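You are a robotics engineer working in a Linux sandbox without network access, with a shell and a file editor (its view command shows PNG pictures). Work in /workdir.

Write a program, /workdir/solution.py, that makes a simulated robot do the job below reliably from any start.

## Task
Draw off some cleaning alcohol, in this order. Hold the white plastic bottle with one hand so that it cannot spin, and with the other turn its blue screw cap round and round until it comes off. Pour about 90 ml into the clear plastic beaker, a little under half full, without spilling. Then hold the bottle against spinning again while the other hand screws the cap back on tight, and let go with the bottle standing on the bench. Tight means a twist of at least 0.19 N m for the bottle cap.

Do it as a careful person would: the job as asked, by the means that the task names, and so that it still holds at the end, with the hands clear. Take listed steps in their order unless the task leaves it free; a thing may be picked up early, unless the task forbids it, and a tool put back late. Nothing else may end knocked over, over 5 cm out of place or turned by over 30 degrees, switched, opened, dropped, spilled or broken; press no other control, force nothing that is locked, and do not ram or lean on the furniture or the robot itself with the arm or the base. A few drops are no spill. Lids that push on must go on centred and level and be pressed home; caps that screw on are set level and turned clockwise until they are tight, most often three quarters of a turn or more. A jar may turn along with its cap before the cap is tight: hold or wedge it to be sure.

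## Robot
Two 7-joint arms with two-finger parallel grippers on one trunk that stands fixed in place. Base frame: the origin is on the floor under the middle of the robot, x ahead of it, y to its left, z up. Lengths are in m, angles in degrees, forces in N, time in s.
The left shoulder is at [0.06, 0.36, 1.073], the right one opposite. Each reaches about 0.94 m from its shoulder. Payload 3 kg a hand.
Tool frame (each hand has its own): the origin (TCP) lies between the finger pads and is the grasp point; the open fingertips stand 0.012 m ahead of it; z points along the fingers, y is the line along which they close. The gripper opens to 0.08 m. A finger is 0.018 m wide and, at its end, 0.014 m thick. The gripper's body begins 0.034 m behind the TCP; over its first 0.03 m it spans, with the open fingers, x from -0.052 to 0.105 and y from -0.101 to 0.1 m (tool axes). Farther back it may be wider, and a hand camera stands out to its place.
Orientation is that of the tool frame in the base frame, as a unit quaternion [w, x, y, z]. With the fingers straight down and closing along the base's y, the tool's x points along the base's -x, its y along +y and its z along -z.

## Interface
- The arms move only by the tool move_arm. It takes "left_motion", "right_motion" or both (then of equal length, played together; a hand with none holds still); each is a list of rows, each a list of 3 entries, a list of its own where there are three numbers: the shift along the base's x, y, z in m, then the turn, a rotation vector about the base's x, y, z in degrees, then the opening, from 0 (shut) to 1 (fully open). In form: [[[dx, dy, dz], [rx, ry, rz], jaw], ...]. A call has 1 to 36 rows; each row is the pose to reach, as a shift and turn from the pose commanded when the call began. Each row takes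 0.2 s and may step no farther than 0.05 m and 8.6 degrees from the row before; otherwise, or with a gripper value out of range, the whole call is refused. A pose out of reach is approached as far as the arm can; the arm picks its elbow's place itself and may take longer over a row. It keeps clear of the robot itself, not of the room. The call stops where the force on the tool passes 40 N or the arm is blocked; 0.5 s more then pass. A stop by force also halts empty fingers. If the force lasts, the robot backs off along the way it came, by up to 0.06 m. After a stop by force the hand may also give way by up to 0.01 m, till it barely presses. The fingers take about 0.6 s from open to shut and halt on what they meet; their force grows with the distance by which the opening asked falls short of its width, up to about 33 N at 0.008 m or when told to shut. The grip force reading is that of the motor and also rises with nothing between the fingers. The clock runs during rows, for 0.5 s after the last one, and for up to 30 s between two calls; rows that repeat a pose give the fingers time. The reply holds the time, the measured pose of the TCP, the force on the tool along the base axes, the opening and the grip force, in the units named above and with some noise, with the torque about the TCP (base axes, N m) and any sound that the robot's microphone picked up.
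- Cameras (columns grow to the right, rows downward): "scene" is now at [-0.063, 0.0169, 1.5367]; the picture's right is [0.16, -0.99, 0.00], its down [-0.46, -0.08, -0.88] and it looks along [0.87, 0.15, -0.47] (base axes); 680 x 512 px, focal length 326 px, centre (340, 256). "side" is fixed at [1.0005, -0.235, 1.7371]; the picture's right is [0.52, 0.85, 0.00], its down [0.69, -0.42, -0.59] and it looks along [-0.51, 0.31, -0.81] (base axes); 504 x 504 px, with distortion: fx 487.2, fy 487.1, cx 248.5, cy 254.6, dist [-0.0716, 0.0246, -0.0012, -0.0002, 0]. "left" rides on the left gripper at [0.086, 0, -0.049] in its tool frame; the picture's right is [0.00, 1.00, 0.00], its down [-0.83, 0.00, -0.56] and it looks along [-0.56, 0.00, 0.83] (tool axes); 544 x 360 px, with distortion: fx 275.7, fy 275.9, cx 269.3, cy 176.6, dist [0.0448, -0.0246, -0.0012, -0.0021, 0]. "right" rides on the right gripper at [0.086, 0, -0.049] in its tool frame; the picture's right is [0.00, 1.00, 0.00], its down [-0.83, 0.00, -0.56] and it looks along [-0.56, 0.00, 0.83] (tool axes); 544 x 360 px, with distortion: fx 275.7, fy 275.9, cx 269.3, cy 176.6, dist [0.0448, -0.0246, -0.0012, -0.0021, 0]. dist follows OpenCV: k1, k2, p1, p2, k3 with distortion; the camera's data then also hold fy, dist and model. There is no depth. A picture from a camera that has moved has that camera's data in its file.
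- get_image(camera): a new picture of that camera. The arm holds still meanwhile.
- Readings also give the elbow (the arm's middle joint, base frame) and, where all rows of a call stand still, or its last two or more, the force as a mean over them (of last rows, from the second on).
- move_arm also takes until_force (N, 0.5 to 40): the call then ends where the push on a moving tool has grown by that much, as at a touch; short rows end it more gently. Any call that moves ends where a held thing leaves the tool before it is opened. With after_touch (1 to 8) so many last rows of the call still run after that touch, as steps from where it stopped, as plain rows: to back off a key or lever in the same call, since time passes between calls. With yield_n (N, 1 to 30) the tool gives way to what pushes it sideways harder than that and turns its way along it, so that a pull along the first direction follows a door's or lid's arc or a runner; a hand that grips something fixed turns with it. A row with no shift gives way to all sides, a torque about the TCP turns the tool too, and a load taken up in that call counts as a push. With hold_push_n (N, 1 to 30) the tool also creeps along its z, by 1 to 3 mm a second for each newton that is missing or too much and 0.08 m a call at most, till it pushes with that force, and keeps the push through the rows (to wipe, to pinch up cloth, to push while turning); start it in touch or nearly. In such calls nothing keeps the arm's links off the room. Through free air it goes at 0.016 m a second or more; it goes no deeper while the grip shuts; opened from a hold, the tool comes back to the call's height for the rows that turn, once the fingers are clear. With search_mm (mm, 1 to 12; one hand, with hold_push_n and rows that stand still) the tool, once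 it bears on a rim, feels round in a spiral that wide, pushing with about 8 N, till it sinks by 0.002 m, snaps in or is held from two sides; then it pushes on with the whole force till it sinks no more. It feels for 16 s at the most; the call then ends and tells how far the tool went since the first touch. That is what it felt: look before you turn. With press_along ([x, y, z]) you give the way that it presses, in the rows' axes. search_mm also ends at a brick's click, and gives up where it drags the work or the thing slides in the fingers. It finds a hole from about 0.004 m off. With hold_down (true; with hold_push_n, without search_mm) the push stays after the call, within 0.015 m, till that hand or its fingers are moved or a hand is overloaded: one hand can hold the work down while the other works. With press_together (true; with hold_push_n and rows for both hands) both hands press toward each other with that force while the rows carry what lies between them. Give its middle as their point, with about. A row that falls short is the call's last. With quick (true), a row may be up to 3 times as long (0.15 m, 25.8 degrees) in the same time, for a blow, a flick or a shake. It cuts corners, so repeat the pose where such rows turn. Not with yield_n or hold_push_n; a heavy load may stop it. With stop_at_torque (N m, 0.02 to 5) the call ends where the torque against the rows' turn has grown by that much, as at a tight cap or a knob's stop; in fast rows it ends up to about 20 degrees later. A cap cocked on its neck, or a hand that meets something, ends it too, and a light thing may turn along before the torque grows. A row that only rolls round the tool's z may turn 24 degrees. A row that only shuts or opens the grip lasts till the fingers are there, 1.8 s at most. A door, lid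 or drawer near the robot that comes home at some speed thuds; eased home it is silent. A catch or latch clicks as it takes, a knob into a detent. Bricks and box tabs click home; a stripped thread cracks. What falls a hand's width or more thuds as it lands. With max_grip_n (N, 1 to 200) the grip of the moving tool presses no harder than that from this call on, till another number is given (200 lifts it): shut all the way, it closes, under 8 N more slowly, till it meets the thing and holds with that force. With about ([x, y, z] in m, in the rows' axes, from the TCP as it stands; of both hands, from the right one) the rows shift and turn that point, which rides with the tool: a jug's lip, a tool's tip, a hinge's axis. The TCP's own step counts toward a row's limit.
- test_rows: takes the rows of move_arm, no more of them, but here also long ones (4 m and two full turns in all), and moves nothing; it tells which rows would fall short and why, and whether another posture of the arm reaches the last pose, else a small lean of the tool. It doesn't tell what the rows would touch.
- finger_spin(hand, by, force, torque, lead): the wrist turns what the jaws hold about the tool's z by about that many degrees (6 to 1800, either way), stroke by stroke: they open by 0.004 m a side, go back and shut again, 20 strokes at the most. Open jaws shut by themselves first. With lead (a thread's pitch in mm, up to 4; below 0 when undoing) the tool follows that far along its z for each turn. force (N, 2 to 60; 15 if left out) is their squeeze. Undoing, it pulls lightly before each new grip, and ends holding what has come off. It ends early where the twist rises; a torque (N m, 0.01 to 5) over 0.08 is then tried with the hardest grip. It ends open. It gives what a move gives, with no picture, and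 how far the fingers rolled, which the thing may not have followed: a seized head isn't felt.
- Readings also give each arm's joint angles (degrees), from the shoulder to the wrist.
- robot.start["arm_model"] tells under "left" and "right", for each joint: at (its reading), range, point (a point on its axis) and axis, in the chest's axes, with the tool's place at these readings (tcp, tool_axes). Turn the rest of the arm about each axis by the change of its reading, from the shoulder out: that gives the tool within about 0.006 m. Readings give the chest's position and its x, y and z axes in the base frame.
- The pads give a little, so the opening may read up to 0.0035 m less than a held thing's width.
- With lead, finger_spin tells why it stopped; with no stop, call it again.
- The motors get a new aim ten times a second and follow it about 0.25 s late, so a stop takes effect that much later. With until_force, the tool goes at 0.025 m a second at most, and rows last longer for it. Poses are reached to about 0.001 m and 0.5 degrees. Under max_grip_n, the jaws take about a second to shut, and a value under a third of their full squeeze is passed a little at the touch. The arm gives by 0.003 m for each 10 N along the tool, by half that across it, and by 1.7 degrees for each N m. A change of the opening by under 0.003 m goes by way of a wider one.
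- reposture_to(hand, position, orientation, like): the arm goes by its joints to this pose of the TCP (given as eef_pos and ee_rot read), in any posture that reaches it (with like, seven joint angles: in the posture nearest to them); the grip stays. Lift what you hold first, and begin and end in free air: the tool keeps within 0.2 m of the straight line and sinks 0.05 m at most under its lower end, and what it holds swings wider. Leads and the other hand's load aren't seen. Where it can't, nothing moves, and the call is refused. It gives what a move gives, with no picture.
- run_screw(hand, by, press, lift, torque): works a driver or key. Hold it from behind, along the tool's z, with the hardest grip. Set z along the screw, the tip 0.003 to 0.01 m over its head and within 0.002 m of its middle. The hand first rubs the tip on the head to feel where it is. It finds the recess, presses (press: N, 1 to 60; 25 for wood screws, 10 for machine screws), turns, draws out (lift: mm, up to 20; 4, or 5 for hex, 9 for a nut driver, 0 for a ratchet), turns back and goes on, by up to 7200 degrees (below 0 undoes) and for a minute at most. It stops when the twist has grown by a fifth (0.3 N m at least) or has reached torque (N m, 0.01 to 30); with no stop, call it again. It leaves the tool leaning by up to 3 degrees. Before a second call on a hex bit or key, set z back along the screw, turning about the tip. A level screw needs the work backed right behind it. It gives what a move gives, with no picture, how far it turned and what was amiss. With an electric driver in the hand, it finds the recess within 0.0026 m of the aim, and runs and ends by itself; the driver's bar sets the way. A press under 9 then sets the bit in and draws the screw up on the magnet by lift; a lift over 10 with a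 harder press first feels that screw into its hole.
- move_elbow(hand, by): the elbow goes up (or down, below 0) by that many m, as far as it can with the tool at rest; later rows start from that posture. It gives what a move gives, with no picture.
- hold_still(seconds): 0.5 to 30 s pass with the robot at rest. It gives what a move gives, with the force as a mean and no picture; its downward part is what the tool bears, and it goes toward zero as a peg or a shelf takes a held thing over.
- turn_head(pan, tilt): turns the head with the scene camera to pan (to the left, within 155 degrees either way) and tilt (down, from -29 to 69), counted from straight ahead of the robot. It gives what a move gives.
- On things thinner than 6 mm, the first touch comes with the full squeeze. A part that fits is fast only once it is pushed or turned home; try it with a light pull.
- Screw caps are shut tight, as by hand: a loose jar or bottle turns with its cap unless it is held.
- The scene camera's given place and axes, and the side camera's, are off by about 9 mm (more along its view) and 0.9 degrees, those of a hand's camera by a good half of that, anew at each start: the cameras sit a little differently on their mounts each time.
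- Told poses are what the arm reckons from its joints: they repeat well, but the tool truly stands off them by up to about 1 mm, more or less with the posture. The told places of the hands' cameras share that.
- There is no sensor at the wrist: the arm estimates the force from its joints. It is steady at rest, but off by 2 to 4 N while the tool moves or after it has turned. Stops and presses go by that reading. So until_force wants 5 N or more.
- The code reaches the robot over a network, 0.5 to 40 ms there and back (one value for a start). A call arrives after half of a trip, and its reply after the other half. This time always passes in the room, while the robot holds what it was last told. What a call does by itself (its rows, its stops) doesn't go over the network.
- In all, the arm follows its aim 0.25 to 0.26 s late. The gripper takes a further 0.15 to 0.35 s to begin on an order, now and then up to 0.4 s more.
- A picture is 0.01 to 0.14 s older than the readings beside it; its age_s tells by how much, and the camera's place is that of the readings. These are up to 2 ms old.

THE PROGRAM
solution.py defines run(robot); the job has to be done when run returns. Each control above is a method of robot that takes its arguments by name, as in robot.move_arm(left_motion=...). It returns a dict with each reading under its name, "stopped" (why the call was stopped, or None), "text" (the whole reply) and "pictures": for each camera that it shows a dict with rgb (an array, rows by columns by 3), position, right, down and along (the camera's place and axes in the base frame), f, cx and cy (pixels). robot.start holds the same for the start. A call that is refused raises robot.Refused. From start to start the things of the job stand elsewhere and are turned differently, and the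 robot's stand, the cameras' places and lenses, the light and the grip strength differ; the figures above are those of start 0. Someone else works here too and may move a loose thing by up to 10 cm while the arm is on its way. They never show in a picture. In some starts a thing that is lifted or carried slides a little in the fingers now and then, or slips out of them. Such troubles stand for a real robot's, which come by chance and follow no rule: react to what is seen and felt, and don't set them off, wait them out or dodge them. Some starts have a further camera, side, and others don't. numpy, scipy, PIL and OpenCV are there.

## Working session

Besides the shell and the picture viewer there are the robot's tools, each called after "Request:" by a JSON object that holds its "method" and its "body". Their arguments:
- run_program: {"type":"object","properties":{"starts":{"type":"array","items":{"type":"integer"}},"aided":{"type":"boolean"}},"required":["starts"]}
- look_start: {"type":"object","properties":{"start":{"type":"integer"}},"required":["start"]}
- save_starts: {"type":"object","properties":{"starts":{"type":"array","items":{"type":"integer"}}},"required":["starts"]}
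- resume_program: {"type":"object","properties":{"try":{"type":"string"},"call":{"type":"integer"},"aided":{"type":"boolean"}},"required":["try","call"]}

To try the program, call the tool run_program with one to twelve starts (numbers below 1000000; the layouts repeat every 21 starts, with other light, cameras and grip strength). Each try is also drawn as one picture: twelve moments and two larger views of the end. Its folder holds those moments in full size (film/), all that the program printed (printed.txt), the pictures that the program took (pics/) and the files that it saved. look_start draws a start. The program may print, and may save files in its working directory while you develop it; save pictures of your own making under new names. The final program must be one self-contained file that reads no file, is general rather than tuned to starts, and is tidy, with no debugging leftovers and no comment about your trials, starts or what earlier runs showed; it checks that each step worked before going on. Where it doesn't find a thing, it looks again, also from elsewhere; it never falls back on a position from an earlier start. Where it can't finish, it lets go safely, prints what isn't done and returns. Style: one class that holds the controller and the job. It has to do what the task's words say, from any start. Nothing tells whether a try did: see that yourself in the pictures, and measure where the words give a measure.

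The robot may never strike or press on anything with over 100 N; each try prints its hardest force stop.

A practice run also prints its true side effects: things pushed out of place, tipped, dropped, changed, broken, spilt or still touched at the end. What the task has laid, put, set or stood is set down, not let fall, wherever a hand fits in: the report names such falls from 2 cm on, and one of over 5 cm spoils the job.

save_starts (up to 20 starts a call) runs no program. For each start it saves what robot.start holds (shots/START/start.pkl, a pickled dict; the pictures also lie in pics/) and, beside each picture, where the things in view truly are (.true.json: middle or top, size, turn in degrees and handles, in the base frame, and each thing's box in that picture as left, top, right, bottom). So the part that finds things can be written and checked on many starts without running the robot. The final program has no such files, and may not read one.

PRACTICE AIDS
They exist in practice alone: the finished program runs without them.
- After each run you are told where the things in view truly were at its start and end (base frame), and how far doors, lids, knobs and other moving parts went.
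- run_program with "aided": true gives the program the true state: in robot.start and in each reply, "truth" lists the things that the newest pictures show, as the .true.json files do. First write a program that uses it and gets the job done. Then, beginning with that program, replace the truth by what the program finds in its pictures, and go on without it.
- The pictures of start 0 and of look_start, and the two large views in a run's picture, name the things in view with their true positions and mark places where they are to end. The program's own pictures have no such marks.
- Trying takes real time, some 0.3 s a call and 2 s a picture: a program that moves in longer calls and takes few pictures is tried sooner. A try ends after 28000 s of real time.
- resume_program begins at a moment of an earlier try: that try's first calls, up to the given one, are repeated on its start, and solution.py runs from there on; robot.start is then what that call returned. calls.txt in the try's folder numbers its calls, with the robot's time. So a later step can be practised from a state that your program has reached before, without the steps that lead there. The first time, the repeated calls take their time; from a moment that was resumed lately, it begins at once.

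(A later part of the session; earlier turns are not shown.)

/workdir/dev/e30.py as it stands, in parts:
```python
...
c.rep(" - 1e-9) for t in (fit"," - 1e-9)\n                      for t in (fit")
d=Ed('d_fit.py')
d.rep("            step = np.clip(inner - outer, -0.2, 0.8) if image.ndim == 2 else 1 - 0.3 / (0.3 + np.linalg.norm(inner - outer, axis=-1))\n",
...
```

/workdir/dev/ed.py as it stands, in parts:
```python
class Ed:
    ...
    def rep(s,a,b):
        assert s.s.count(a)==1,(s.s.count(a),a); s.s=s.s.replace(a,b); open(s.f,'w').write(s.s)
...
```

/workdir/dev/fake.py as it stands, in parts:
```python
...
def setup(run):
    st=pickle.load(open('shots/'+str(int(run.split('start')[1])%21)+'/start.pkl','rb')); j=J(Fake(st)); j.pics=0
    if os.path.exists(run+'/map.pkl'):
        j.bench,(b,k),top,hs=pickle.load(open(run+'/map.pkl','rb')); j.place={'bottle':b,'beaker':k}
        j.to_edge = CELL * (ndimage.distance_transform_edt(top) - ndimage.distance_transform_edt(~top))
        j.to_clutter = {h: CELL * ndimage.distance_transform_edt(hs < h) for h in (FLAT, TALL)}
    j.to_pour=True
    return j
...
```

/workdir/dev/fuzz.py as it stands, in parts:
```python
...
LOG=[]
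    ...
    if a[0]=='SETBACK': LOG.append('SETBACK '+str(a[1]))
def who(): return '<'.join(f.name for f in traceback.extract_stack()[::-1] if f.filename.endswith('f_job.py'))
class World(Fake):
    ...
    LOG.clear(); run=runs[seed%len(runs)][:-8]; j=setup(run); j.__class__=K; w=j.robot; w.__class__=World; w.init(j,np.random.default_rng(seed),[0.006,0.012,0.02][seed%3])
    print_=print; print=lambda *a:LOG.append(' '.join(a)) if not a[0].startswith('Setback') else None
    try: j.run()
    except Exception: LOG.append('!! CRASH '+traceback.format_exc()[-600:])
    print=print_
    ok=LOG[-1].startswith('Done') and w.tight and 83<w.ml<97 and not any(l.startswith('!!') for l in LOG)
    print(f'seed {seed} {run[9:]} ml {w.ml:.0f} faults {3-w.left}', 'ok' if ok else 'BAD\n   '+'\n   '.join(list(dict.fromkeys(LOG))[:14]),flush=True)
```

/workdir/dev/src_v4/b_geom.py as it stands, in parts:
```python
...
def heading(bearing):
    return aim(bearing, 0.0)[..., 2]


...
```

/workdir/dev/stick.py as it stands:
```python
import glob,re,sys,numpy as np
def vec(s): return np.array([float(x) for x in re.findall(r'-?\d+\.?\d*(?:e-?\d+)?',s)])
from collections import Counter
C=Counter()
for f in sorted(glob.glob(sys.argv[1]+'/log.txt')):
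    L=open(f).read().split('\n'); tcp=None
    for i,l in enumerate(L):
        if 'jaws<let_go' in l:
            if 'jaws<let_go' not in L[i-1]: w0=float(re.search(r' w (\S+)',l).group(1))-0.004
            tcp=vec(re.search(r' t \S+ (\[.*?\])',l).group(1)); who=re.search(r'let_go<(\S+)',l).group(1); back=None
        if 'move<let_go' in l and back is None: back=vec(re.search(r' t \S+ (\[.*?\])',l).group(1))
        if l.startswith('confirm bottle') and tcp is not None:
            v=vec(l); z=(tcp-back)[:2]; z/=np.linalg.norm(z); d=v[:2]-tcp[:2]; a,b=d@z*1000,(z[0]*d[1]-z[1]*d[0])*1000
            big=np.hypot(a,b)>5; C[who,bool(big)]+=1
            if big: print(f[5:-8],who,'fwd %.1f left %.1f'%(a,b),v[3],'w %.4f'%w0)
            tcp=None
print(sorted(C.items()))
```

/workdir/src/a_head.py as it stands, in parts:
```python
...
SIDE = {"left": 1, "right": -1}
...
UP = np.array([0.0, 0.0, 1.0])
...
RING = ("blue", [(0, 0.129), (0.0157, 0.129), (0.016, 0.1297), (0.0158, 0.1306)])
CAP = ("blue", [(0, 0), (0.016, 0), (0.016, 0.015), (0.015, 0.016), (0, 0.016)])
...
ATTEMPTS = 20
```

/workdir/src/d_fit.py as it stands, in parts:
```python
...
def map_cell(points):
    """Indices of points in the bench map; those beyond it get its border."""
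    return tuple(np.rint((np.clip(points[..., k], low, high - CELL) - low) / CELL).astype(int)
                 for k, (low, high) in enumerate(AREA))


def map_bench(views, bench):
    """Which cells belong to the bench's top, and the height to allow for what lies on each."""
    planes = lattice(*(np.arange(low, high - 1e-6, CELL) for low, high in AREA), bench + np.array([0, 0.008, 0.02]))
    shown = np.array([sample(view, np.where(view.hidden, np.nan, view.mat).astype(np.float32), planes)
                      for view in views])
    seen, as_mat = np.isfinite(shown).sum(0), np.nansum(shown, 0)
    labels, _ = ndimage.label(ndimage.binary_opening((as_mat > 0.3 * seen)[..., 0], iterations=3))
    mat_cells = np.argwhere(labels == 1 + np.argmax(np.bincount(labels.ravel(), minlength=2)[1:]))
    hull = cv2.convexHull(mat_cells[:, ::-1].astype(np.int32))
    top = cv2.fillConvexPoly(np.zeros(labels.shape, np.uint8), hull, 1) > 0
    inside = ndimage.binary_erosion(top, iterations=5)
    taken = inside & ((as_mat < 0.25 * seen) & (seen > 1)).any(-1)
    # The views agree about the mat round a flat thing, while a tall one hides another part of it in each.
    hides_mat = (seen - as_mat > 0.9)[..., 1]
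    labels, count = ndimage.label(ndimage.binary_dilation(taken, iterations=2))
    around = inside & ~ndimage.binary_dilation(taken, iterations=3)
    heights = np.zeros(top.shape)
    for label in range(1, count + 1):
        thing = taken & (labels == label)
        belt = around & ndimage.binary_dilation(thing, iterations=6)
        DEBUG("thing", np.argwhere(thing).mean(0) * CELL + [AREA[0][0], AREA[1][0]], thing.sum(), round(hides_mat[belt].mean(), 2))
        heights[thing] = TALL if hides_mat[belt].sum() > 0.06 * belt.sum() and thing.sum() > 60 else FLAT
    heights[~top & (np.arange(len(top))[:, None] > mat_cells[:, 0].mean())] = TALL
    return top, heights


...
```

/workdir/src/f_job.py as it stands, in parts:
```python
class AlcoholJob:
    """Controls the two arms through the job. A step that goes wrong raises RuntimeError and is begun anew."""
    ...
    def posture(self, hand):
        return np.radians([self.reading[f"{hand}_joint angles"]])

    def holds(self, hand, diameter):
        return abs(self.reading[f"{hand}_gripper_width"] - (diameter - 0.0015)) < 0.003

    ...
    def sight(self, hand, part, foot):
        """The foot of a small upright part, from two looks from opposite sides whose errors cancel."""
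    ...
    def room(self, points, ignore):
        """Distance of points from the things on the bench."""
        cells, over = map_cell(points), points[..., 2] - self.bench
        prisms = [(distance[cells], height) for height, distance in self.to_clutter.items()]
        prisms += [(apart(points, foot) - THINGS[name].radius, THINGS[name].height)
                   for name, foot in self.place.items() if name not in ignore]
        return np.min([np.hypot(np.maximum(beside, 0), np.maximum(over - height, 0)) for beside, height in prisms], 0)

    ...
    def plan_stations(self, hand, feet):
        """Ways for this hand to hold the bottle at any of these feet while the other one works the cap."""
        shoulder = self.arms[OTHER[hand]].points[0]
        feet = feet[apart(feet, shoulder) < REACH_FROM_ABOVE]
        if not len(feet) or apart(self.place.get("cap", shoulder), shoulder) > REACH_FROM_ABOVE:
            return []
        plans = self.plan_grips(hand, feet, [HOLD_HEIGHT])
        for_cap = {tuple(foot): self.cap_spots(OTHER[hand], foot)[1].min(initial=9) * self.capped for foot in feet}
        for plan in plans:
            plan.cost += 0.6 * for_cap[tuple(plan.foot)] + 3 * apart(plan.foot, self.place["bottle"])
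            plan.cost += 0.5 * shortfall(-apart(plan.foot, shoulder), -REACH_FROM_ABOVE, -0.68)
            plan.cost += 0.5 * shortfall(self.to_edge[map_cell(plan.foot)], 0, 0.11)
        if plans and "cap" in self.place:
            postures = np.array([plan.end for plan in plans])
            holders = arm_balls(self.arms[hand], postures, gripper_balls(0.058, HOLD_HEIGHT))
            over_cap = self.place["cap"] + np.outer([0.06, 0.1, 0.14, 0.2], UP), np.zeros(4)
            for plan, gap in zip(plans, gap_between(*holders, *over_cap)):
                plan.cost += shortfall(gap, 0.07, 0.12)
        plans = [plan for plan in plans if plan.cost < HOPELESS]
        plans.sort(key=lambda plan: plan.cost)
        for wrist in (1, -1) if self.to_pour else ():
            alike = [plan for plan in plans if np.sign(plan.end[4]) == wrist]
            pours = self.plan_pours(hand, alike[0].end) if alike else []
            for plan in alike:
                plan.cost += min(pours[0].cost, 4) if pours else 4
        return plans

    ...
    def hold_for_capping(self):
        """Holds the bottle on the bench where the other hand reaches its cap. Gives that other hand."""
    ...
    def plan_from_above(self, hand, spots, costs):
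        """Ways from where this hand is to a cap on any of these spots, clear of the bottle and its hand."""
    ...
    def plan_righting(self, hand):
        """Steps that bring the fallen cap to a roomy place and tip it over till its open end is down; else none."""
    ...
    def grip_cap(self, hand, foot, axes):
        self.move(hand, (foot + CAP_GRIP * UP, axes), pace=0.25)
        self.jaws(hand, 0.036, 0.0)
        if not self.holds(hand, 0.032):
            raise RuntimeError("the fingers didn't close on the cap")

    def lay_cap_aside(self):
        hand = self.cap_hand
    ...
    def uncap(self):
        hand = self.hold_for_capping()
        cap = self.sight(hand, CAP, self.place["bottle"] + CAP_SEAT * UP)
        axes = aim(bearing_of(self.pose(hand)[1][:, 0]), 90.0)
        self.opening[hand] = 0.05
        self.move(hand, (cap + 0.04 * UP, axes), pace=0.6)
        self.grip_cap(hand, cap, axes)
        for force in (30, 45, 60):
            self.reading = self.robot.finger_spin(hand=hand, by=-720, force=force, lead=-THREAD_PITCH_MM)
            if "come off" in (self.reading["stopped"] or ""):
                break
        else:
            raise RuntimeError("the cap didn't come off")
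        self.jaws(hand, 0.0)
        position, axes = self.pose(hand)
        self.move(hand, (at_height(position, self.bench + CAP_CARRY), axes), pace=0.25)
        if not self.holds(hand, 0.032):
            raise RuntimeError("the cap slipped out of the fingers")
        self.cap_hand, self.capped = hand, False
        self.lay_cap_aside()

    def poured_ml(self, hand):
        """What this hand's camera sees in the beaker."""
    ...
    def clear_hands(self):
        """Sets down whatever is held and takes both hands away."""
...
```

Request:
{"method": "run_program", "body": {"starts": [167,168,169,170,171,172,173,174,175,176,177,178]}}

```text
start 167: the program ran to its end; ended at 450 s after 218 calls; force stops 0; side effects: none; picture: runs/038_start167/film.png
truly, at the start (base frame, m): isopropanol bottle middle [0.707, 0.057, 0.976], turned -180.0 degrees; plastic beaker middle [0.828, -0.001, 0.942], turned -85.0 degrees; bottle cap middle [0.707, 0.057, 1.045], turned -180.0 degrees; safety goggles middle [0.948, 0.4, 0.939], turned -70.0 degrees; parts scale tare button middle [0.662, -0.255, 0.921], slid to -0.0 (shut 0.0, open 0.002)
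truly, at the end (base frame, m): isopropanol bottle middle [0.707, 0.057, 0.976], turned -175.0 degrees; plastic beaker middle [0.828, -0.001, 0.942], turned -85.0 degrees; parts scale tare button middle [0.662, -0.255, 0.921], slid to -0.0 (shut 0.0, open 0.002)
truly, parts that move: parts scale tare button slides from 0 (shut) to 2 (open) mm: -0 at the start, -0 to -0 on the way, -0 at the end; left rework bench drawer slides from 0 (shut) to 415 (open) mm: 0 at the start, 0 to 0 on the way, 0 at the end
Done: about 92 ml are in the beaker and the cap is tight.

start 168: the program ran to its end; ended at 447 s after 224 calls; force stops 0; side effects: none; picture: runs/038_start168/film.png
truly, at the start (base frame, m): isopropanol bottle middle [0.61, 0.19, 0.976], turned 91.0 degrees; plastic beaker middle [0.827, -0.106, 0.942], turned -100.0 degrees; bottle cap middle [0.61, 0.19, 1.045], turned 91.0 degrees; parts scale tare button middle [0.662, -0.305, 0.921], slid to -0.0 (shut 0.0, open 0.002); parts scale middle [0.748, -0.25, 0.911], turned -90.0 degrees
truly, at the end (base frame, m): isopropanol bottle middle [0.612, 0.19, 0.976], turned 89.0 degrees; plastic beaker middle [0.827, -0.106, 0.942], turned -100.0 degrees; bottle cap middle [0.612, 0.19, 1.046], turned -109.0 degrees; parts scale tare button middle [0.662, -0.305, 0.921], slid to -0.0 (shut 0.0, open 0.002)
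truly, parts that move: parts scale tare button slides from 0 (shut) to 2 (open) mm: -0 at the start, -0 to -0 on the way, -0 at the end; left rework bench drawer slides from 0 (shut) to 415 (open) mm: 0 at the start, 0 to 0 on the way, 0 at the end; right rework bench drawer slides from 0 (shut) to 415 (open) mm: 0 at the start, 0 to 0 on the way, 0 at the end
Done: about 92 ml are in the beaker and the cap is tight.

start 169: the program ran to its end; ended at 589 s after 288 calls; force stops 0; side effects: none; picture: runs/038_start169/film.png
truly, at the start (base frame, m): isopropanol bottle middle [0.637, 0.166, 0.976], turned 14.0 degrees; plastic beaker middle [0.913, -0.151, 0.942], turned 69.0 degrees; bottle cap middle [0.637, 0.166, 1.045], turned 14.0 degrees; parts scale tare button middle [0.662, -0.255, 0.921], slid to -0.0 (shut 0.0, open 0.002); parts scale middle [0.748, -0.2, 0.911], turned -90.0 degrees; brass spacer middle [0.771, -0.4, 0.906], turned 15.0 degrees; brass spacer middle [0.737, -0.465, 0.906], turned 62.0 degrees; brass spacer middle [0.822, -0.432, 0.906], turned 109.0 degrees
truly, at the end (base frame, m): isopropanol bottle middle [0.639, 0.164, 0.976], turned 12.0 degrees; plastic beaker middle [0.913, -0.151, 0.942], turned 69.0 degrees; bottle cap middle [0.639, 0.164, 1.046], turned 131.0 degrees; parts scale tare button middle [0.662, -0.255, 0.921], slid to -0.0 (shut 0.0, open 0.002)
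truly, parts that move: parts scale tare button slides from 0 (shut) to 2 (open) mm: -0 at the start, -0 to -0 on the way, -0 at the end; left rework bench drawer slides from 0 (shut) to 415 (open) mm: 0 at the start, 0 to 0 on the way, 0 at the end; right rework bench drawer slides from 0 (shut) to 415 (open) mm: 0 at the start, 0 to 0 on the way, 0 at the end
Setback: found no way to pour into the beaker
Done: about 92 ml are in the beaker and the cap is tight.

start 170: the program ran to its end; ended at 469 s after 234 calls; force stops 0; side effects: none; picture: runs/038_start170/film.png
truly, at the start (base frame, m): isopropanol bottle middle [0.73, 0.112, 0.976], turned 101.0 degrees; plastic beaker middle [0.879, -0.091, 0.942], turned 96.0 degrees; bottle cap middle [0.73, 0.112, 1.045], turned 101.0 degrees; parts scale tare button middle [0.662, -0.355, 0.921], slid to -0.0 (shut 0.0, open 0.002); parts scale middle [0.748, -0.3, 0.911], turned -90.0 degrees
truly, at the end (base frame, m): isopropanol bottle middle [0.733, 0.109, 0.976], turned 99.0 degrees; plastic beaker middle [0.879, -0.091, 0.942], turned 96.0 degrees; parts scale tare button middle [0.662, -0.355, 0.921], slid to -0.0 (shut 0.0, open 0.002)
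truly, parts that move: parts scale tare button slides from 0 (shut) to 2 (open) mm: -0 at the start, -0 to -0 on the way, -0 at the end; left rework bench drawer slides from 0 (shut) to 415 (open) mm: 0 at the start, 0 to 0 on the way, 0 at the end
Done: about 92 ml are in the beaker and the cap is tight.

start 171: the program ran to its end; ended at 563 s after 291 calls; force stops 0; side effects: none; picture: runs/038_start171/film.png
truly, at the start (base frame, m): isopropanol bottle middle [0.799, 0.237, 0.976], turned -3.0 degrees; plastic beaker middle [0.909, -0.097, 0.942], turned 120.0 degrees; parts scale tare button middle [0.712, -0.305, 0.921], slid to -0.0 (shut 0.0, open 0.002); bottle cap middle [0.799, 0.237, 1.045], turned -3.0 degrees; parts scale middle [0.798, -0.25, 0.911], turned -90.0 degrees
truly, at the end (base frame, m): isopropanol bottle middle [0.725, 0.202, 0.976], turned -6.0 degrees; plastic beaker middle [0.909, -0.097, 0.942], turned 120.0 degrees; bottle cap middle [0.725, 0.202, 1.046], turned 110.0 degrees; parts scale tare button middle [0.712, -0.305, 0.921], slid to -0.0 (shut 0.0, open 0.002)
truly, parts that move: parts scale tare button slides from 0 (shut) to 2 (open) mm: -0 at the start, -0 to -0 on the way, -0 at the end; left rework bench drawer slides from 0 (shut) to 415 (open) mm: 0 at the start, 0 to 0 on the way, 0 at the end; right rework bench drawer slides from 0 (shut) to 415 (open) mm: 0 at the start, 0 to 0 on the way, 0 at the end
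Done: about 92 ml are in the beaker and the cap is tight.

start 172: the program ran to its end; ended at 511 s after 259 calls; force stops 0; side effects: none; picture: runs/038_start172/film.png
truly, at the start (base frame, m): isopropanol bottle middle [0.764, 0.064, 0.976], turned -169.0 degrees; plastic beaker middle [0.957, 0.177, 0.942], turned 97.0 degrees; bottle cap middle [0.764, 0.064, 1.045], turned -169.0 degrees
truly, at the end (base frame, m): isopropanol bottle middle [0.675, -0.026, 0.976], turned -168.0 degrees; plastic beaker middle [0.957, 0.177, 0.942], turned 97.0 degrees
truly, parts that move: left rework bench drawer slides from 0 (shut) to 415 (open) mm: 0 at the start, 0 to 0 on the way, 0 at the end; parts scale tare button slides from 0 (shut) to 2 (open) mm: -0 at the start, -0 to -0 on the way, -0 at the end; right rework bench drawer slides from 0 (shut) to 415 (open) mm: 0 at the start, 0 to 0 on the way, 0 at the end
Done: about 89 ml are in the beaker and the cap is tight.

start 173: the program ran to its end; ended at 497 s after 244 calls; force stops 0; side effects: none; picture: runs/038_start173/film.png
truly, at the start (base frame, m): isopropanol bottle middle [0.834, 0.127, 0.976], turned -130.0 degrees; plastic beaker middle [0.661, 0.078, 0.942], turned -33.0 degrees; bottle cap middle [0.834, 0.127, 1.045], turned -130.0 degrees; parts scale tare button middle [0.712, -0.305, 0.921], slid to -0.0 (shut 0.0, open 0.002)
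truly, at the end (base frame, m): isopropanol bottle middle [0.678, 0.195, 0.976], turned -126.0 degrees; plastic beaker middle [0.661, 0.078, 0.942], turned -33.0 degrees; bottle cap middle [0.678, 0.195, 1.046], turned 48.0 degrees; parts scale tare button middle [0.712, -0.305, 0.921], slid to -0.0 (shut 0.0, open 0.002)
truly, parts that move: parts scale tare button slides from 0 (shut) to 2 (open) mm: -0 at the start, -0 to -0 on the way, -0 at the end; left rework bench drawer slides from 0 (shut) to 415 (open) mm: 0 at the start, 0 to 0 on the way, 0 at the end
Done: about 91 ml are in the beaker and the cap is tight.

start 174: the program ran to its end; ended at 433 s after 221 calls; force stops 0; side effects: none; picture: runs/038_start174/film.png
truly, at the start (base frame, m): isopropanol bottle middle [0.669, 0.125, 0.976], turned 94.0 degrees; plastic beaker middle [0.765, 0.079, 0.942], turned -109.0 degrees; bottle cap middle [0.669, 0.125, 1.045], turned 94.0 degrees
truly, at the end (base frame, m): isopropanol bottle middle [0.673, 0.12, 0.976], turned 91.0 degrees; plastic beaker middle [0.765, 0.079, 0.942], turned -109.0 degrees; bottle cap middle [0.673, 0.12, 1.046], turned -92.0 degrees; parts scale tare button middle [0.712, -0.355, 0.921], slid to -0.0 (shut 0.0, open 0.002)
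truly, parts that move: left rework bench drawer slides from 0 (shut) to 415 (open) mm: 0 at the start, 0 to 0 on the way, 0 at the end; parts scale tare button slides from 0 (shut) to 2 (open) mm: -0 at the start, -0 to -0 on the way, -0 at the end
Done: about 92 ml are in the beaker and the cap is tight.

start 175: the program ran to its end; ended at 500 s after 258 calls; force stops 0; side effects: none; picture: runs/038_start175/film.png
truly, at the start (base frame, m): isopropanol bottle middle [0.793, -0.026, 0.976], turned -122.0 degrees; plastic beaker middle [0.639, -0.139, 0.942], turned -97.0 degrees; bottle cap middle [0.793, -0.026, 1.045], turned -122.0 degrees; parts scale tare button middle [0.712, -0.355, 0.921], slid to -0.0 (shut 0.0, open 0.002)
truly, at the end (base frame, m): isopropanol bottle middle [0.68, 0.025, 0.976], turned -105.0 degrees; plastic beaker middle [0.639, -0.139, 0.942], turned -97.0 degrees; parts scale tare button middle [0.712, -0.355, 0.921], slid to -0.0 (shut 0.0, open 0.002)
truly, parts that move: parts scale tare button slides from 0 (shut) to 2 (open) mm: -0 at the start, -0 to -0 on the way, -0 at the end; left rework bench drawer slides from 0 (shut) to 415 (open) mm: 0 at the start, 0 to 0 on the way, 0 at the end
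Done: about 92 ml are in the beaker and the cap is tight.

start 176: the program ran to its end; ended at 566 s after 301 calls; force stops 0; side effects: none; picture: runs/038_start176/film.png
truly, at the start (base frame, m): isopropanol bottle middle [0.855, 0.182, 0.976], turned 58.0 degrees; plastic beaker middle [0.726, 0.107, 0.942], turned -161.0 degrees; parts scale tare button middle [0.712, -0.305, 0.921], slid to -0.0 (shut 0.0, open 0.002); parts scale middle [0.798, -0.25, 0.911], turned -90.0 degrees; bottle cap middle [0.855, 0.182, 1.045], turned 58.0 degrees
truly, at the end (base frame, m): isopropanol bottle middle [0.674, 0.226, 0.976], turned 52.0 degrees; plastic beaker middle [0.726, 0.107, 0.942], turned -161.0 degrees; bottle cap middle [0.674, 0.226, 1.046], turned -150.0 degrees; parts scale tare button middle [0.712, -0.305, 0.921], slid to -0.0 (shut 0.0, open 0.002)
truly, parts that move: parts scale tare button slides from 0 (shut) to 2 (open) mm: -0 at the start, -0 to -0 on the way, -0 at the end; left rework bench drawer slides from 0 (shut) to 415 (open) mm: 0 at the start, 0 to 0 on the way, 0 at the end
Setback: the bottle has slid in the fingers
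Done: about 92 ml are in the beaker and the cap is tight.

start 177: the program ran to its end; ended at 504 s after 257 calls; force stops 0; side effects: none; picture: runs/038_start177/film.png
truly, at the start (base frame, m): isopropanol bottle middle [0.78, -0.095, 0.976], turned 65.0 degrees; plastic beaker middle [0.885, -0.022, 0.942], turned 14.0 degrees; bottle cap middle [0.78, -0.095, 1.045], turned 65.0 degrees; parts scale tare button middle [0.712, -0.355, 0.921], slid to -0.0 (shut 0.0, open 0.002)
truly, at the end (base frame, m): isopropanol bottle middle [0.675, -0.025, 0.976], turned 64.0 degrees; plastic beaker middle [0.885, -0.022, 0.942], turned 14.0 degrees; parts scale tare button middle [0.712, -0.355, 0.921], slid to -0.0 (shut 0.0, open 0.002)
truly, parts that move: parts scale tare button slides from 0 (shut) to 2 (open) mm: -0 at the start, -0 to -0 on the way, -0 at the end; left rework bench drawer slides from 0 (shut) to 415 (open) mm: 0 at the start, 0 to 0 on the way, 0 at the end; right rework bench drawer slides from 0 (shut) to 415 (open) mm: 0 at the start, 0 to 0 on the way, 0 at the end
Done: about 93 ml are in the beaker and the cap is tight.

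start 178: the program ran to its end; ended at 483 s after 257 calls; force stops 0; side effects: none; picture: runs/038_start178/film.png
truly, at the start (base frame, m): isopropanol bottle middle [0.831, 0.019, 0.976], turned 49.0 degrees; plastic beaker middle [0.781, -0.1, 0.942], turned 123.0 degrees; bottle cap middle [0.831, 0.019, 1.045], turned 49.0 degrees
truly, at the end (base frame, m): isopropanol bottle middle [0.726, 0.15, 0.976], turned 40.0 degrees; plastic beaker middle [0.781, -0.1, 0.942], turned 123.0 degrees; bottle cap middle [0.726, 0.15, 1.046], turned -142.0 degrees
truly, parts that move: left rework bench drawer slides from 0 (shut) to 415 (open) mm: 0 at the start, 0 to 0 on the way, 0 at the end; parts scale tare button slides from 0 (shut) to 2 (open) mm: -0 at the start, -0 to -0 on the way, -0 at the end; right rework bench drawer slides from 0 (shut) to 415 (open) mm: 0 at the start, 0 to 0 on the way, 0 at the end
Done: about 88 ml are in the beaker and the cap is tight.
```

```bash
cd /workdir; grep -c ok dev/fuzz1.txt; grep -v ' ok$' dev/fuzz1.txt | cut -c1-170; grep -A1 -h "<clings" runs/038*/log.txt | grep "in hand" | sed 's/in hand//' | tr '\n' ';'; python dev/stick.py 'runs/038*' 2>&1 | tail -3; grep -v '^  #\|^in hand\|^confirm\|^level\|^tilt' runs/038_start169/log.txt | cut -c1-250
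```

```text
49
seed 23 start8 ml 90 faults 3 BAD
   inject take_bottle<fetch<hold_for_capping<uncap<run
   SETBACK injected
   inject carry<tilt_to<pour<run
   !! row follow<move<set_cap_on<recap<run
   SETBACK row
   inject recap<run
   SETBACK no
   Done: about 90 ml are in the beaker and the cap is tight.
seed 52 start16 ml 90 faults 3 BAD
   inject uncap<run
   SETBACK the cap slipped out of the fingers
   !! drop-cap 0.165 jaws<clear_hands<run
   inject follow<move<carry<tilt_to<pour<run
   SETBACK the right hand didn't get there (blocked)
   inject follow<move<rise<let_go<set_down<stand_bottle_nearby<clear_hands<run
   SETBACK found no way to pick up the cap
   Not done: screwing the cap back on tight
 [71.3  0.  -0.7] 0.0 0.66; [71.2  0.8 -0.2] 0.0 0.64; [68.8 -0.6  0. ] 0.0 0.68; [68.2  0.6  3.5] -0.1 0.66; [66.7  0.4  1.6] 0.1 0.68; [66.1  1.   0.3] 0.0 0.69; [66.3  1.2  3.3] 0.1 0.63; [74.1  0.2  2.9] -0.0 0.71; [73.8  2.9  0. ] -0.1 0.66; [51.8 -0.3  0.2] -0.0 0.61; [68.8 -0.4  0.5] 0.0 0.66; [68.4 -0.   0.5] -0.1 0.67; [68.4 -1.   2.1] -0.0 0.6; [54.   0.3  0.3] 0.0 0.6; [69.5  0.4  0.9] -0.0 0.73; [69.3  0.8  1.9] 0.1 0.58; [55.1 -0.6  1. ] 0.0 0.59; [70.1  0.2  1.2] 0.0 0.71; [70.5  2.4  1.2] 0.0 0.64; [70.9  2.   1.1] 0.2 0.68; [71.6  2.6  1.7] 0.0 0.63; [67.4  1.1  0.7] -0.1 0.65; [67.6  1.1  1.1] -0.2 0.66; [67.4  1.3  3.9] 0.0 0.64; [48.4 -2.4 12.8] 0.2 0.58; [51.1 -0.9 -0.7] -0.0 0.57; [68.1 -1.1 -0.5] -0.2 0.69; [69.4 -0.7  0.6] -0.1 0.66; [52.9  0.2  0.9] -0.0 0.59; [68.   0.   2.6] -0.0 0.71; [67.6 -0.3 -0.8] 0.3 0.59; [52.4 -0.2 -0.3] 0.0 0.57; [68.4  0.3  0.9] 0.0 0.67; [69.7  0.2  1.8] 0.0 0.65;    if 'move<let_go' in l and back is None: back=vec(re.search(r' t \S+ (\[.*?\])',l).group(1))
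                              ^^^^
NameError: name 'back' is not defined
calibrate 45 1649 0.83 [ -0.2  -3.1  -0.9  -2.7  -1.7   0.8  -2.6   6.1   1.2   2.9 -10.3  -3.  902.8]
calibrate 45 1720 0.78 [ -0.5  -3.4  -1.1  -2.1  -2.5   0.6  -2.3   6.3   0.6   2.7  -9.7  -3.1 903. ]
survey bottle [0.6371 0.1645 0.903 ] 0.3775
capped -0.0004 0.6488
survey beaker [ 0.9135 -0.1516  0.903 ] 0.5201
thing [ 0.7505 -0.2026] 1507 0.06
thing [ 0.7381 -0.4658] 13 0.0
thing [ 0.7712 -0.4008] 12 0.01
thing [ 0.8245 -0.4329] 19 0.01
thing [0.9385 0.4014] 560 0.34
thing [ 0.9917 -0.4746] 314 0.0
thing [1.0379 0.159 ] 381 0.0
take {'cost': 4.664, 'hand': 'right', 'foot': [0.637, 0.165, 0.903], 'bearing': 72.272, 'height': 0.062, 'start': [32, 4, -4, 119, 120, 53, 47], 'end': [37, 39, -1, 99, 135, 57, 29]}
sight [0.6371 0.1645 1.0377] [0.6363 0.1648 1.0364] 0.7708
cap spot [0.675 0.35  0.903] 0.6346
attitude [0.6746 0.3505 0.903 ] 0.7986 [  0.6671   0.3472 200.7265] 0.5454
hollow [np.float32(-0.17967422), 0]
SETBACK found no way to pour into the beaker
survey bottle [0.6369 0.1648 0.903 ] 0.3858
capped -0.002 0.0323
survey cap [0.6749 0.3502 0.903 ] 0.6215
attitude [0.6749 0.3502 0.903 ] 0.6215 [ 0.6757  0.3437 96.0929] 0.3515
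hollow [np.float32(-0.8555878), 0]
survey beaker [ 0.9139 -0.1513  0.903 ] 0.5056
thing [ 0.7497 -0.2041] 1536 0.03
thing [ 0.7386 -0.4646] 14 0.0
thing [ 0.7712 -0.4008] 12 0.0
thing [ 0.824 -0.432] 20 0.0
thing [0.9072 0.3836] 374 0.3
thing [ 0.9856 -0.4744] 311 0.0
thing [1.0115 0.4258] 157 0.6
thing [1.0384 0.1584] 393 0.0
take {'cost': 3.221, 'hand': 'right', 'foot': [0.637, 0.165, 0.903], 'bearing': -2.702, 'height': 0.062, 'start': [19, 20, 50, 108, -113, 80, -59], 'end': [24, 49, 36, 95, -134, 81, -48]}
pour {'cost': 2.692, 'style': [-10.264, -1.0, 20.0, 0.0], 'lift': 0.042, 'end': [24, 46, -25, 74, -101, 11, -152]} watch 2.1338 [0.8581 0.071  1.1019] [-12.  44.  32.  65.  58.  57.  85.]
take {'cost': 0.418, 'hand': 'right', 'foot': [0.637, 0.165, 0.903], 'bearing': 72.298, 'height': 0.062, 'start': [32, 4, -4, 119, 120, 53, 47], 'end': [37, 39, -1, 99, 135, 57, 29]}
sight [0.6382 0.1609 0.903 ] [0.6388 0.1626 0.9035] 0.7299
sight [0.6749 0.3502 0.903 ] [0.6751 0.3507 0.9036] 0.6552
attitude [0.6747 0.3515 0.903 ] 0.8 [  0.665    0.3585 191.4061] 0.5408
hollow [np.float32(-0.13844498), 0]
on neck [ 0.0026 -0.001   0.0029]
cap rise -0.0004 0.6741
```

```bash
cd /workdir; grep -h "^thing" runs/02[3-9]*/log.txt runs/038*/log.txt | tr -d '[]' | awk '$4>60{k=($4>1000)?"scale":($3>0.28?"goggles":($3<-0.38?"right":"mid")); print k,$5}' | sort -k1,1 -k2,2n | uniq -c | awk '{a[$2]=a[$2]" "$3"x"$1} END{for(k in a) print k, a[k]}' | cut -c1-700
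sed 's/^    print=print_/    print=print_; pickle.dump((j.place,w.q,LOG),open("dev\/fz.pkl","wb")); print(j.place)/; s/^def who/_r=AlcoholJob.plan_from_above\ndef _p(s,h,sp,c):\n    o=_r(s,h,sp,c)\n    if not o: sys.stderr.write(f"{h} {sp} {s.place} holder {np.degrees(s.posture(OTHER[h])).round()} {bearing_of(s.pose(OTHER[h])[1][:,2]):.0f}\\n")\n    return o\nAlcoholJob.plan_from_above=_p\nATTEMPTS=6\ndef who/' dev/fuzz.py > dev/fuzz2.py; timeout 550 python dev/fuzz2.py 52 | cut -c1-250
```

```text
goggles  0.22x1 0.23x4 0.24x5 0.25x3 0.26x1 0.27x4 0.28x3 0.29x4 0.3x7 0.31x15 0.32x10 0.33x4 0.34x8 0.35x11 0.36x9 0.37x7 0.38x7 0.39x9 0.4x6 0.41x7 0.42x10 0.43x7 0.44x6 0.45x1 0.46x4 0.47x7 0.48x5 0.49x4 0.5x4 0.51x5 0.52x2 0.54x1 0.55x4 0.57x1 0.6x2 0.63x3 0.65x1 0.67x2 0.7x2 0.71x1 0.72x1
right  0.0x37 0.01x14 0.02x2 0.03x4 0.04x3 0.05x6 0.06x10 0.07x5 0.08x4 0.09x8 0.1x4 0.11x3 0.12x4 0.13x3
scale  0.0x69 0.01x35 0.02x21 0.03x15 0.04x7 0.05x7 0.06x1 0.07x3 0.08x1
mid  0.0x159
{'bottle': array([0.625, 0.2  , 0.902]), 'beaker': array([ 0.956, -0.205,  0.902]), 'cap': array([0.65 , 0.025, 0.902])}
seed 52 start16 ml 90 faults 3 BAD
   inject uncap<run
   SETBACK the cap slipped out of the fingers
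   !! drop-cap 0.165 jaws<clear_hands<run
   inject follow<move<carry<tilt_to<pour<run
   SETBACK the right hand didn't get there (blocked)
   inject follow<move<rise<let_go<set_down<stand_bottle_nearby<clear_hands<run
   SETBACK found no way to pick up the cap
   Not done: screwing the cap back on tightleft [array([0.65 , 0.025, 0.902])] {'bottle': array([0.625, 0.2  , 0.902]), 'beaker': array([ 0.956, -0.205,  0.902]), 'cap': array([0.65 , 0.025, 0.902])} holder [[  35.   58.   35.   78. -125.   92.  -55.]] -15
left [array([0.65 , 0.025, 0.902])] {'bottle': array([0.625, 0.2  , 0.902]), 'beaker': array([ 0.956, -0.205,  0.902]), 'cap': array([0.65 , 0.025, 0.902])} holder [[  35.   58.   35.   78. -125.   92.  -55.]] -15
left [array([0.65 , 0.025, 0.902])] {'bottle': array([0.625, 0.2  , 0.902]), 'beaker': array([ 0.956, -0.205,  0.902]), 'cap': array([0.65 , 0.025, 0.902])} holder [[  35.   58.   35.   78. -125.   92.  -55.]] -15
```

```bash
cd /workdir && cat > dev/e33.py <<'E'
from ed import Ed
f=Ed('f_job.py')
f.rep("np.outer([0.06, 0.1, 0.14, 0.2], UP), np.zeros(4)","np.outer([0.06, 0.1, 0.14, 0.2, 0.26], UP), [0, 0, 0.015, 0.02, 0.02]")
f.rep("""        if not self.holds(hand, 0.032):
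            raise RuntimeError("the cap slipped out of the fingers")
        self.cap_hand, self.capped = hand, False
""","""        self.cap_hand, self.capped = hand, False
        if not self.holds(hand, 0.032):
            raise RuntimeError("the cap has slipped")
""")
d=Ed('d_fit.py')
d.rep("> 0.06 * belt.sum()","> 0.14 * belt.sum()")
E
cd dev && python e33.py && cd .. && python - <<'E'
s=open('dev/fuzz.py').read()
s=s.replace("    print_=print;","""    w.p=0; j.uncap(); j.clear_hands(); j.to_pour=False; w.ml=90
    while True:
        c=w.B[0]+heading(w.rng.uniform(0,360))*w.rng.uniform(0.048,0.2)
        if j.to_edge[map_cell(c)]>0.02 and j.room(c,('cap',))>0.018: break
    w.cap=c; LOG.append(f'cap {c} bottle {w.B[0]} beaker {w.beaker}'); ATTEMPTS=4
    print_=print;""")
s=s.replace("'ok' if ok","f'{j.setbacks} ok' if ok")
open('dev/fuzz3.py','w').write(s)
E
grep -c . dev/fuzz1.txt; nohup python dev/fuzz3.py $(seq 0 35) > dev/fuzz3.txt 2>&1 &
sleep 570; cat /workdir/dev/fuzz3.txt
```

```text
68
seed 0 start0 ml 90 faults 0 2 ok
seed 1 start1 ml 90 faults 0 BAD
   cap [0.721 0.056 0.902] bottle [0.638 0.166 0.902] beaker [ 0.914 -0.151  0.902]
   SETBACK found no way to pick up the cap
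   Not done: screwing the cap back on tight
seed 2 start11 ml 90 faults 0 0 ok
seed 3 start12 ml 90 faults 0 BAD
   cap [ 0.703 -0.021  0.901] bottle [0.657 0.023 0.901] beaker [ 0.635 -0.18   0.901]
   SETBACK found no way to hold the bottle
   Not done: screwing the cap back on tight
seed 4 start16 ml 90 faults 0 0 ok
seed 5 start2 ml 90 faults 0 0 ok
seed 6 start29 ml 90 faults 0 BAD
   cap [0.718 0.353 0.901] bottle [0.675 0.225 0.901] beaker [0.727 0.107 0.901]
   SETBACK found no way to pick up the cap
   Not done: screwing the cap back on tight
seed 7 start3 ml 90 faults 0 0 ok
seed 8 start4 ml 90 faults 0 BAD
   cap [0.719 0.037 0.901] bottle [ 0.675 -0.025  0.901] beaker [0.957 0.177 0.901]
   SETBACK found no way to pick up the cap
   Not done: screwing the cap back on tight
seed 9 start6 ml 90 faults 0 BAD
   cap [0.836 0.215 0.902] bottle [0.669 0.125 0.902] beaker [0.765 0.079 0.902]
   SETBACK there was no room to turn the cap the right way up
   Not done: screwing the cap back on tight
seed 10 start7 ml 90 faults 0 BAD
   cap [ 0.725 -0.061  0.9  ] bottle [0.675 0.025 0.9  ] beaker [ 0.64  -0.139  0.9  ]
   SETBACK found no way to hold the bottle
   Not done: screwing the cap back on tight
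seed 11 start8 ml 90 faults 0 0 ok
seed 12 start0 ml 90 faults 0 0 ok
seed 13 start1 ml 90 faults 0 BAD
   cap [0.574 0.067 0.902] bottle [0.638 0.166 0.902] beaker [ 0.914 -0.151  0.902]
   SETBACK found no way to pick up the cap
   Not done: screwing the cap back on tight
seed 14 start11 ml 90 faults 0 BAD
   cap [ 0.669 -0.046  0.903] bottle [ 0.625 -0.025  0.903] beaker [0.733 0.037 0.903]
   SETBACK found no way to pick up the cap
   Not done: screwing the cap back on tight
seed 15 start12 ml 90 faults 0 BAD
   cap [ 0.707 -0.013  0.901] bottle [0.657 0.023 0.901] beaker [ 0.635 -0.18   0.901]
   SETBACK found no way to hold the bottle
   Not done: screwing the cap back on tight
seed 16 start16 ml 90 faults 0 BAD
   cap [ 0.616 -0.024  0.902] bottle [0.65  0.025 0.902] beaker [ 0.956 -0.205  0.902]
   SETBACK found no way to pick up the cap
   Not done: screwing the cap back on tight
seed 17 start2 ml 90 faults 0 BAD
   cap [0.864 0.242 0.902] bottle [0.73  0.113 0.902] beaker [ 0.879 -0.09   0.902]
   SETBACK there was no room to turn the cap the right way up
   Not done: screwing the cap back on tight
seed 18 start29 ml 90 faults 0 0 ok
seed 19 start3 ml 90 faults 0 BAD
   cap [0.638 0.032 0.901] bottle [0.725 0.2   0.901] beaker [ 0.91  -0.097  0.901]
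   SETBACK found no way to pick up the cap
   Not done: screwing the cap back on tight
seed 20 start4 ml 90 faults 0 BAD
   cap [ 0.721 -0.003  0.901] bottle [ 0.675 -0.025  0.901] beaker [0.957 0.177 0.901]
   SETBACK there was no room to turn the cap the right way up
   Not done: screwing the cap back on tight
seed 21 start6 ml 90 faults 0 BAD
   cap [0.705 0.045 0.902] bottle [0.669 0.125 0.902] beaker [0.765 0.079 0.902]
   SETBACK found no way to pick up the cap
   Not done: screwing the cap back on tight
seed 22 start7 ml 90 faults 0 BAD
   cap [ 0.714 -0.058  0.9  ] bottle [0.675 0.025 0.9  ] beaker [ 0.64  -0.139  0.9  ]
   SETBACK found no way to hold the bottle
   Not done: screwing the cap back on tight
seed 23 start8 ml 90 faults 0 BAD
   cap [0.672 0.097 0.902] bottle [0.675 0.225 0.902] beaker [0.727 0.107 0.902]
   SETBACK found no way to pick up the cap
   Not done: screwing the cap back on tight
seed 24 start0 ml 90 faults 0 0 ok
seed 25 start1 ml 90 faults 0 0 ok
seed 26 start11 ml 90 faults 0 BAD
   cap [0.634 0.098 0.903] bottle [ 0.625 -0.025  0.903] beaker [0.733 0.037 0.903]
   SETBACK found no way to pick up the cap
   Not done: screwing the cap back on tight
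seed 27 start12 ml 90 faults 0 BAD
   cap [ 0.76  -0.14   0.901] bottle [0.657 0.023 0.901] beaker [ 0.635 -0.18   0.901]
   SETBACK found no way to pick up the cap
   Not done: screwing the cap back on tight
seed 28 start16 ml 90 faults 0 2 ok
seed 29 start2 ml 90 faults 0 0 ok
seed 30 start29 ml 90 faults 0 BAD
   cap [0.778 0.187 0.901] bottle [0.675 0.225 0.901] beaker [0.727 0.107 0.901]
   SETBACK there was no room to turn the cap the right way up
   Not done: screwing the cap back on tight
seed 31 start3 ml 90 faults 0 0 ok
seed 32 start4 ml 90 faults 0 BAD
   cap [ 0.716 -0.051  0.901] bottle [ 0.675 -0.025  0.901] beaker [0.957 0.177 0.901]
   SETBACK found no way to hold the bottle
   Not done: screwing the cap back on tight
seed 33 start6 ml 90 faults 0 0 ok
```

```bash
cd /workdir && pkill -f dev/fuzz; grep -v ' ok$' dev/fuzz1.txt | tail -n +19 | cut -c1-150; grep -c ' ok$' dev/fuzz1.txt; cat > dev/why.py <<'E'
import os
os.environ['OMP_NUM_THREADS']=os.environ['OPENBLAS_NUM_THREADS']='1'
__name__='x'
exec(open('/workdir/dev/fake.py').read())
_s=shortfall; REC=[]
def shortfall(v,l,a):
    REC.append(((l,a),np.asarray(v)<l)); return _s(v,l,a)
def why():
    d={}
    for k,b in REC: d[k,b.shape]=d.get((k,b.shape),False)|b
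    print('   ',{k:f'{int(b.sum())}' for k,b in d.items() if b.any() and b.ndim}); REC.clear()
def case(run,cap,bottle):
    j=setup('runs/015_start%d'%run); j.capped=j.to_pour=False
    j.place['cap']=np.r_[cap,j.bench]; j.place['bottle']=np.r_[bottle,j.bench]; print(run,j.place); return j
E
cat > dev/w1.py <<'E'
exec(open('/workdir/dev/why.py').read())
for c in ((29,(0.718,0.353),(0.675,0.225)),(1,(0.721,0.056),(0.638,0.166)),(11,(0.634,0.098),(0.625,-0.025)),(12,(0.76,-0.14),(0.657,0.023))):
    j=case(*c)
    h=j.hold_for_capping(); j.sight(h,RING,j.place['bottle']); j.sight(h,CAP,j.place['cap']); print(np.degrees(j.posture(h)).round()); REC.clear()
    print(len(j.plan_from_above(h,[j.place['cap']],[0]))); why()
E
python dev/w1.py 2>&1 | cut -c1-250
```

```text
67
29 {'bottle': array([0.675, 0.225, 0.901]), 'beaker': array([0.727, 0.107, 0.901]), 'cap': array([0.718, 0.353, 0.901])}
   take cost=0.82 hand=right foot=[0.68 0.22 0.9 ] bearing=14.0 height=0.062 end=[23, 57, 36, 81, -149, 63, -49]
[[ 13.  19. -15.  88.   5.  74.  42.]]
0
    {((4, 20), (17,)): '5', ((0.004, 0.03), (17,)): '3', ((0.03, 0.07), (17,)): '17'}
1 {'bottle': array([0.638, 0.166, 0.902]), 'beaker': array([ 0.914, -0.151,  0.902]), 'cap': array([0.721, 0.056, 0.902])}
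   take cost=0.58 hand=right foot=[0.64 0.17 0.9 ] bearing=-3.0 height=0.062 end=[24, 49, 36, 94, -134, 81, -48]
[[ 37.  36. -20.  62.  12.  83.  40.]]
0
    {((4, 20), (17,)): '5', ((0.004, 0.03), (17,)): '2', ((0.03, 0.07), (17,)): '16'}
11 {'bottle': array([ 0.625, -0.025,  0.903]), 'beaker': array([0.733, 0.037, 0.903]), 'cap': array([0.634, 0.098, 0.903])}
   take cost=1.03 hand=left foot=[ 0.62 -0.02  0.9 ] bearing=26.0 height=0.062 end=[18, 42, 38, 107, -118, 98, -43]
[[ 50.  38. -20.  58.  12.  85.  40.]]
0
    {((4, 20), (17,)): '5', ((0.08, 0.22), (17,)): '3', ((0.004, 0.03), (17,)): '13', ((0.03, 0.07), (17,)): '17'}
12 {'bottle': array([0.657, 0.023, 0.901]), 'beaker': array([ 0.635, -0.18 ,  0.901]), 'cap': array([ 0.76 , -0.14 ,  0.901])}
   take cost=0.27 hand=left foot=[0.66 0.02 0.9 ] bearing=1.0 height=0.062 end=[37, 26, 1, 120, -136, 65, -23]
[[ 29.  38. -20.  59.  12.  85.  40.]]
0
    {((4, 20), (17,)): '5', ((0.004, 0.03), (17,)): '17', ((0.03, 0.07), (17,)): '3'}
```

```bash
cd /workdir && cat > dev/w2.py <<'E'
exec(open('/workdir/dev/why.py').read())
_p=AlcoholJob.plan_tips
def pt(s,h,o):
    REC.clear(); r=_p(s,h,o); print('  tips',h,len(o),len(r),r[0].last.round(2) if r else ''); why(); return r
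AlcoholJob.plan_tips=pt
for c in ((6,(0.836,0.215),(0.669,0.125)),(2,(0.864,0.242),(0.73,0.113)),(4,(0.721,-0.003),(0.675,-0.025)),(29,(0.778,0.187),(0.675,0.225))):
    j=case(*c)
    for h in SIDE: j.plan_righting(h)
E
python dev/w2.py 2>&1 | cut -c1-330
```

```text
6 {'bottle': array([0.669, 0.125, 0.902]), 'beaker': array([0.765, 0.079, 0.902]), 'cap': array([0.836, 0.215, 0.902])}
  tips left 135 21 [   0.73    0.3     0.9  -120.     32.  ]
    {((4, 20), (135,)): '91', ((-0.709, -0.67), (135,)): '31', ((-35, -15), (135,)): '3', ((-0.03, 0.08), (135,)): '53', ((0.08, 0.22), (135,)): '27', ((0.005, 0.012), (135,)): '29', ((0.012, 0.035), (135,)): '14', ((0.004, 0.03), (135,)): '87'}
  tips left 72 0 
    {((4, 20), (72,)): '65', ((-0.709, -0.67), (72,)): '56', ((-0.03, 0.08), (72,)): '49', ((0.08, 0.22), (72,)): '1', ((0.005, 0.012), (72,)): '43', ((0.012, 0.035), (72,)): '41', ((0.004, 0.03), (72,)): '65'}
  tips right 90 15 [  0.68  -0.07   0.9  -30.    32.  ]
    {((4, 20), (90,)): '56', ((-0.709, -0.67), (90,)): '30', ((-35, -15), (90,)): '2', ((-0.03, 0.08), (90,)): '33', ((0.08, 0.22), (90,)): '15', ((0.005, 0.012), (90,)): '13', ((0.012, 0.035), (90,)): '6', ((0.004, 0.03), (90,)): '74'}
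  tips right 72 0 
    {((4, 20), (72,)): '69', ((-0.709, -0.67), (72,)): '72', ((-35, -15), (72,)): '6', ((-0.03, 0.08), (72,)): '69', ((0.08, 0.22), (72,)): '23', ((0.005, 0.012), (72,)): '65', ((0.012, 0.035), (72,)): '62', ((0.004, 0.03), (72,)): '72'}
2 {'bottle': array([0.73 , 0.113, 0.902]), 'beaker': array([ 0.879, -0.09 ,  0.902]), 'cap': array([0.864, 0.242, 0.902])}
  tips left 216 94 [ 0.73  0.33  0.9  60.   32.  ]
    {((4, 20), (216,)): '145', ((-0.709, -0.67), (216,)): '32', ((-35, -15), (216,)): '16', ((-0.03, 0.08), (216,)): '96', ((0.08, 0.22), (216,)): '48', ((0.005, 0.012), (216,)): '56', ((0.012, 0.035), (216,)): '28', ((0.004, 0.03), (216,)): '88'}
  tips left 72 0 
    {((4, 20), (72,)): '66', ((-0.709, -0.67), (72,)): '58', ((-35, -15), (72,)): '5', ((-0.03, 0.08), (72,)): '55', ((0.08, 0.22), (72,)): '14', ((0.005, 0.012), (72,)): '44', ((0.012, 0.035), (72,)): '41', ((0.004, 0.03), (72,)): '71'}
  tips right 126 35 [  0.7   -0.07   0.9  -30.    32.  ]
    {((4, 20), (126,)): '75', ((-0.709, -0.67), (126,)): '35', ((-35, -15), (126,)): '11', ((-0.03, 0.08), (126,)): '51', ((0.08, 0.22), (126,)): '31', ((0.005, 0.012), (126,)): '19', ((0.012, 0.035), (126,)): '15', ((0.004, 0.03), (126,)): '85'}
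  tips right 72 0 
    {((4, 20), (72,)): '66', ((-0.709, -0.67), (72,)): '72', ((-35, -15), (72,)): '6', ((-0.03, 0.08), (72,)): '60', ((0.08, 0.22), (72,)): '18', ((0.005, 0.012), (72,)): '55', ((0.012, 0.035), (72,)): '54', ((0.004, 0.03), (72,)): '72'}
4 {'bottle': array([ 0.675, -0.025,  0.901]), 'beaker': array([0.957, 0.177, 0.901]), 'cap': array([ 0.721, -0.003,  0.901])}
  tips left 225 118 [ 0.68  0.15  0.9  30.   32.  ]
    {((4, 20), (225,)): '150', ((-0.709, -0.67), (225,)): '58', ((-35, -15), (225,)): '4', ((-0.03, 0.08), (225,)): '88', ((0.08, 0.22), (225,)): '44', ((0.005, 0.012), (225,)): '40', ((0.012, 0.035), (225,)): '22', ((0.004, 0.03), (225,)): '52'}
  tips left 72 0 
    {((4, 20), (72,)): '44', ((-0.709, -0.67), (72,)): '16', ((-35, -15), (72,)): '2', ((-0.03, 0.08), (72,)): '25', ((0.08, 0.22), (72,)): '32', ((0.005, 0.012), (72,)): '19', ((0.012, 0.035), (72,)): '10', ((0.004, 0.03), (72,)): '72'}
  tips right 63 21 [  0.68  -0.37   0.9  120.    32.  ]
    {((4, 20), (63,)): '42', ((-0.709, -0.67), (63,)): '5', ((-35, -15), (63,)): '2', ((-0.03, 0.08), (63,)): '27', ((0.08, 0.22), (63,)): '10', ((0.005, 0.012), (63,)): '9', ((0.012, 0.035), (63,)): '2', ((0.004, 0.03), (63,)): '43'}
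  tips right 72 0 
    {((4, 20), (72,)): '57', ((-0.709, -0.67), (72,)): '16', ((-0.03, 0.08), (72,)): '27', ((0.08, 0.22), (72,)): '4', ((0.005, 0.012), (72,)): '13', ((0.012, 0.035), (72,)): '11', ((0.004, 0.03), (72,)): '72'}
29 {'bottle': array([0.675, 0.225, 0.901]), 'beaker': array([0.727, 0.107, 0.901]), 'cap': array([0.778, 0.187, 0.901])}
  tips left 90 8 [   0.68    0.4     0.9  -120.     32.  ]
    {((4, 20), (90,)): '60', ((-0.709, -0.67), (90,)): '20', ((-35, -15), (90,)): '4', ((-0.03, 0.08), (90,)): '37', ((0.08, 0.22), (90,)): '15', ((0.005, 0.012), (90,)): '17', ((0.012, 0.035), (90,)): '7', ((0.004, 0.03), (90,)): '74'}
  tips left 72 0 
    {((4, 20), (72,)): '55', ((-0.709, -0.67), (72,)): '17', ((-0.03, 0.08), (72,)): '29', ((0.08, 0.22), (72,)): '2', ((0.005, 0.012), (72,)): '17', ((0.012, 0.035), (72,)): '14', ((0.004, 0.03), (72,)): '72'}
  tips right 90 14 [  0.73  -0.05   0.9  120.    32.  ]
    {((4, 20), (90,)): '57', ((-0.709, -0.67), (90,)): '29', ((-35, -15), (90,)): '5', ((-0.03, 0.08), (90,)): '38', ((0.08, 0.22), (90,)): '18', ((0.005, 0.012), (90,)): '14', ((0.012, 0.035), (90,)): '7', ((0.004, 0.03), (90,)): '74'}
  tips right 72 0 
    {((4, 20), (72,)): '72', ((-0.709, -0.67), (72,)): '72', ((-0.03, 0.08), (72,)): '64', ((0.005, 0.012), (72,)): '39', ((0.012, 0.035), (72,)): '35', ((0.004, 0.03), (72,)): '72'}
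```

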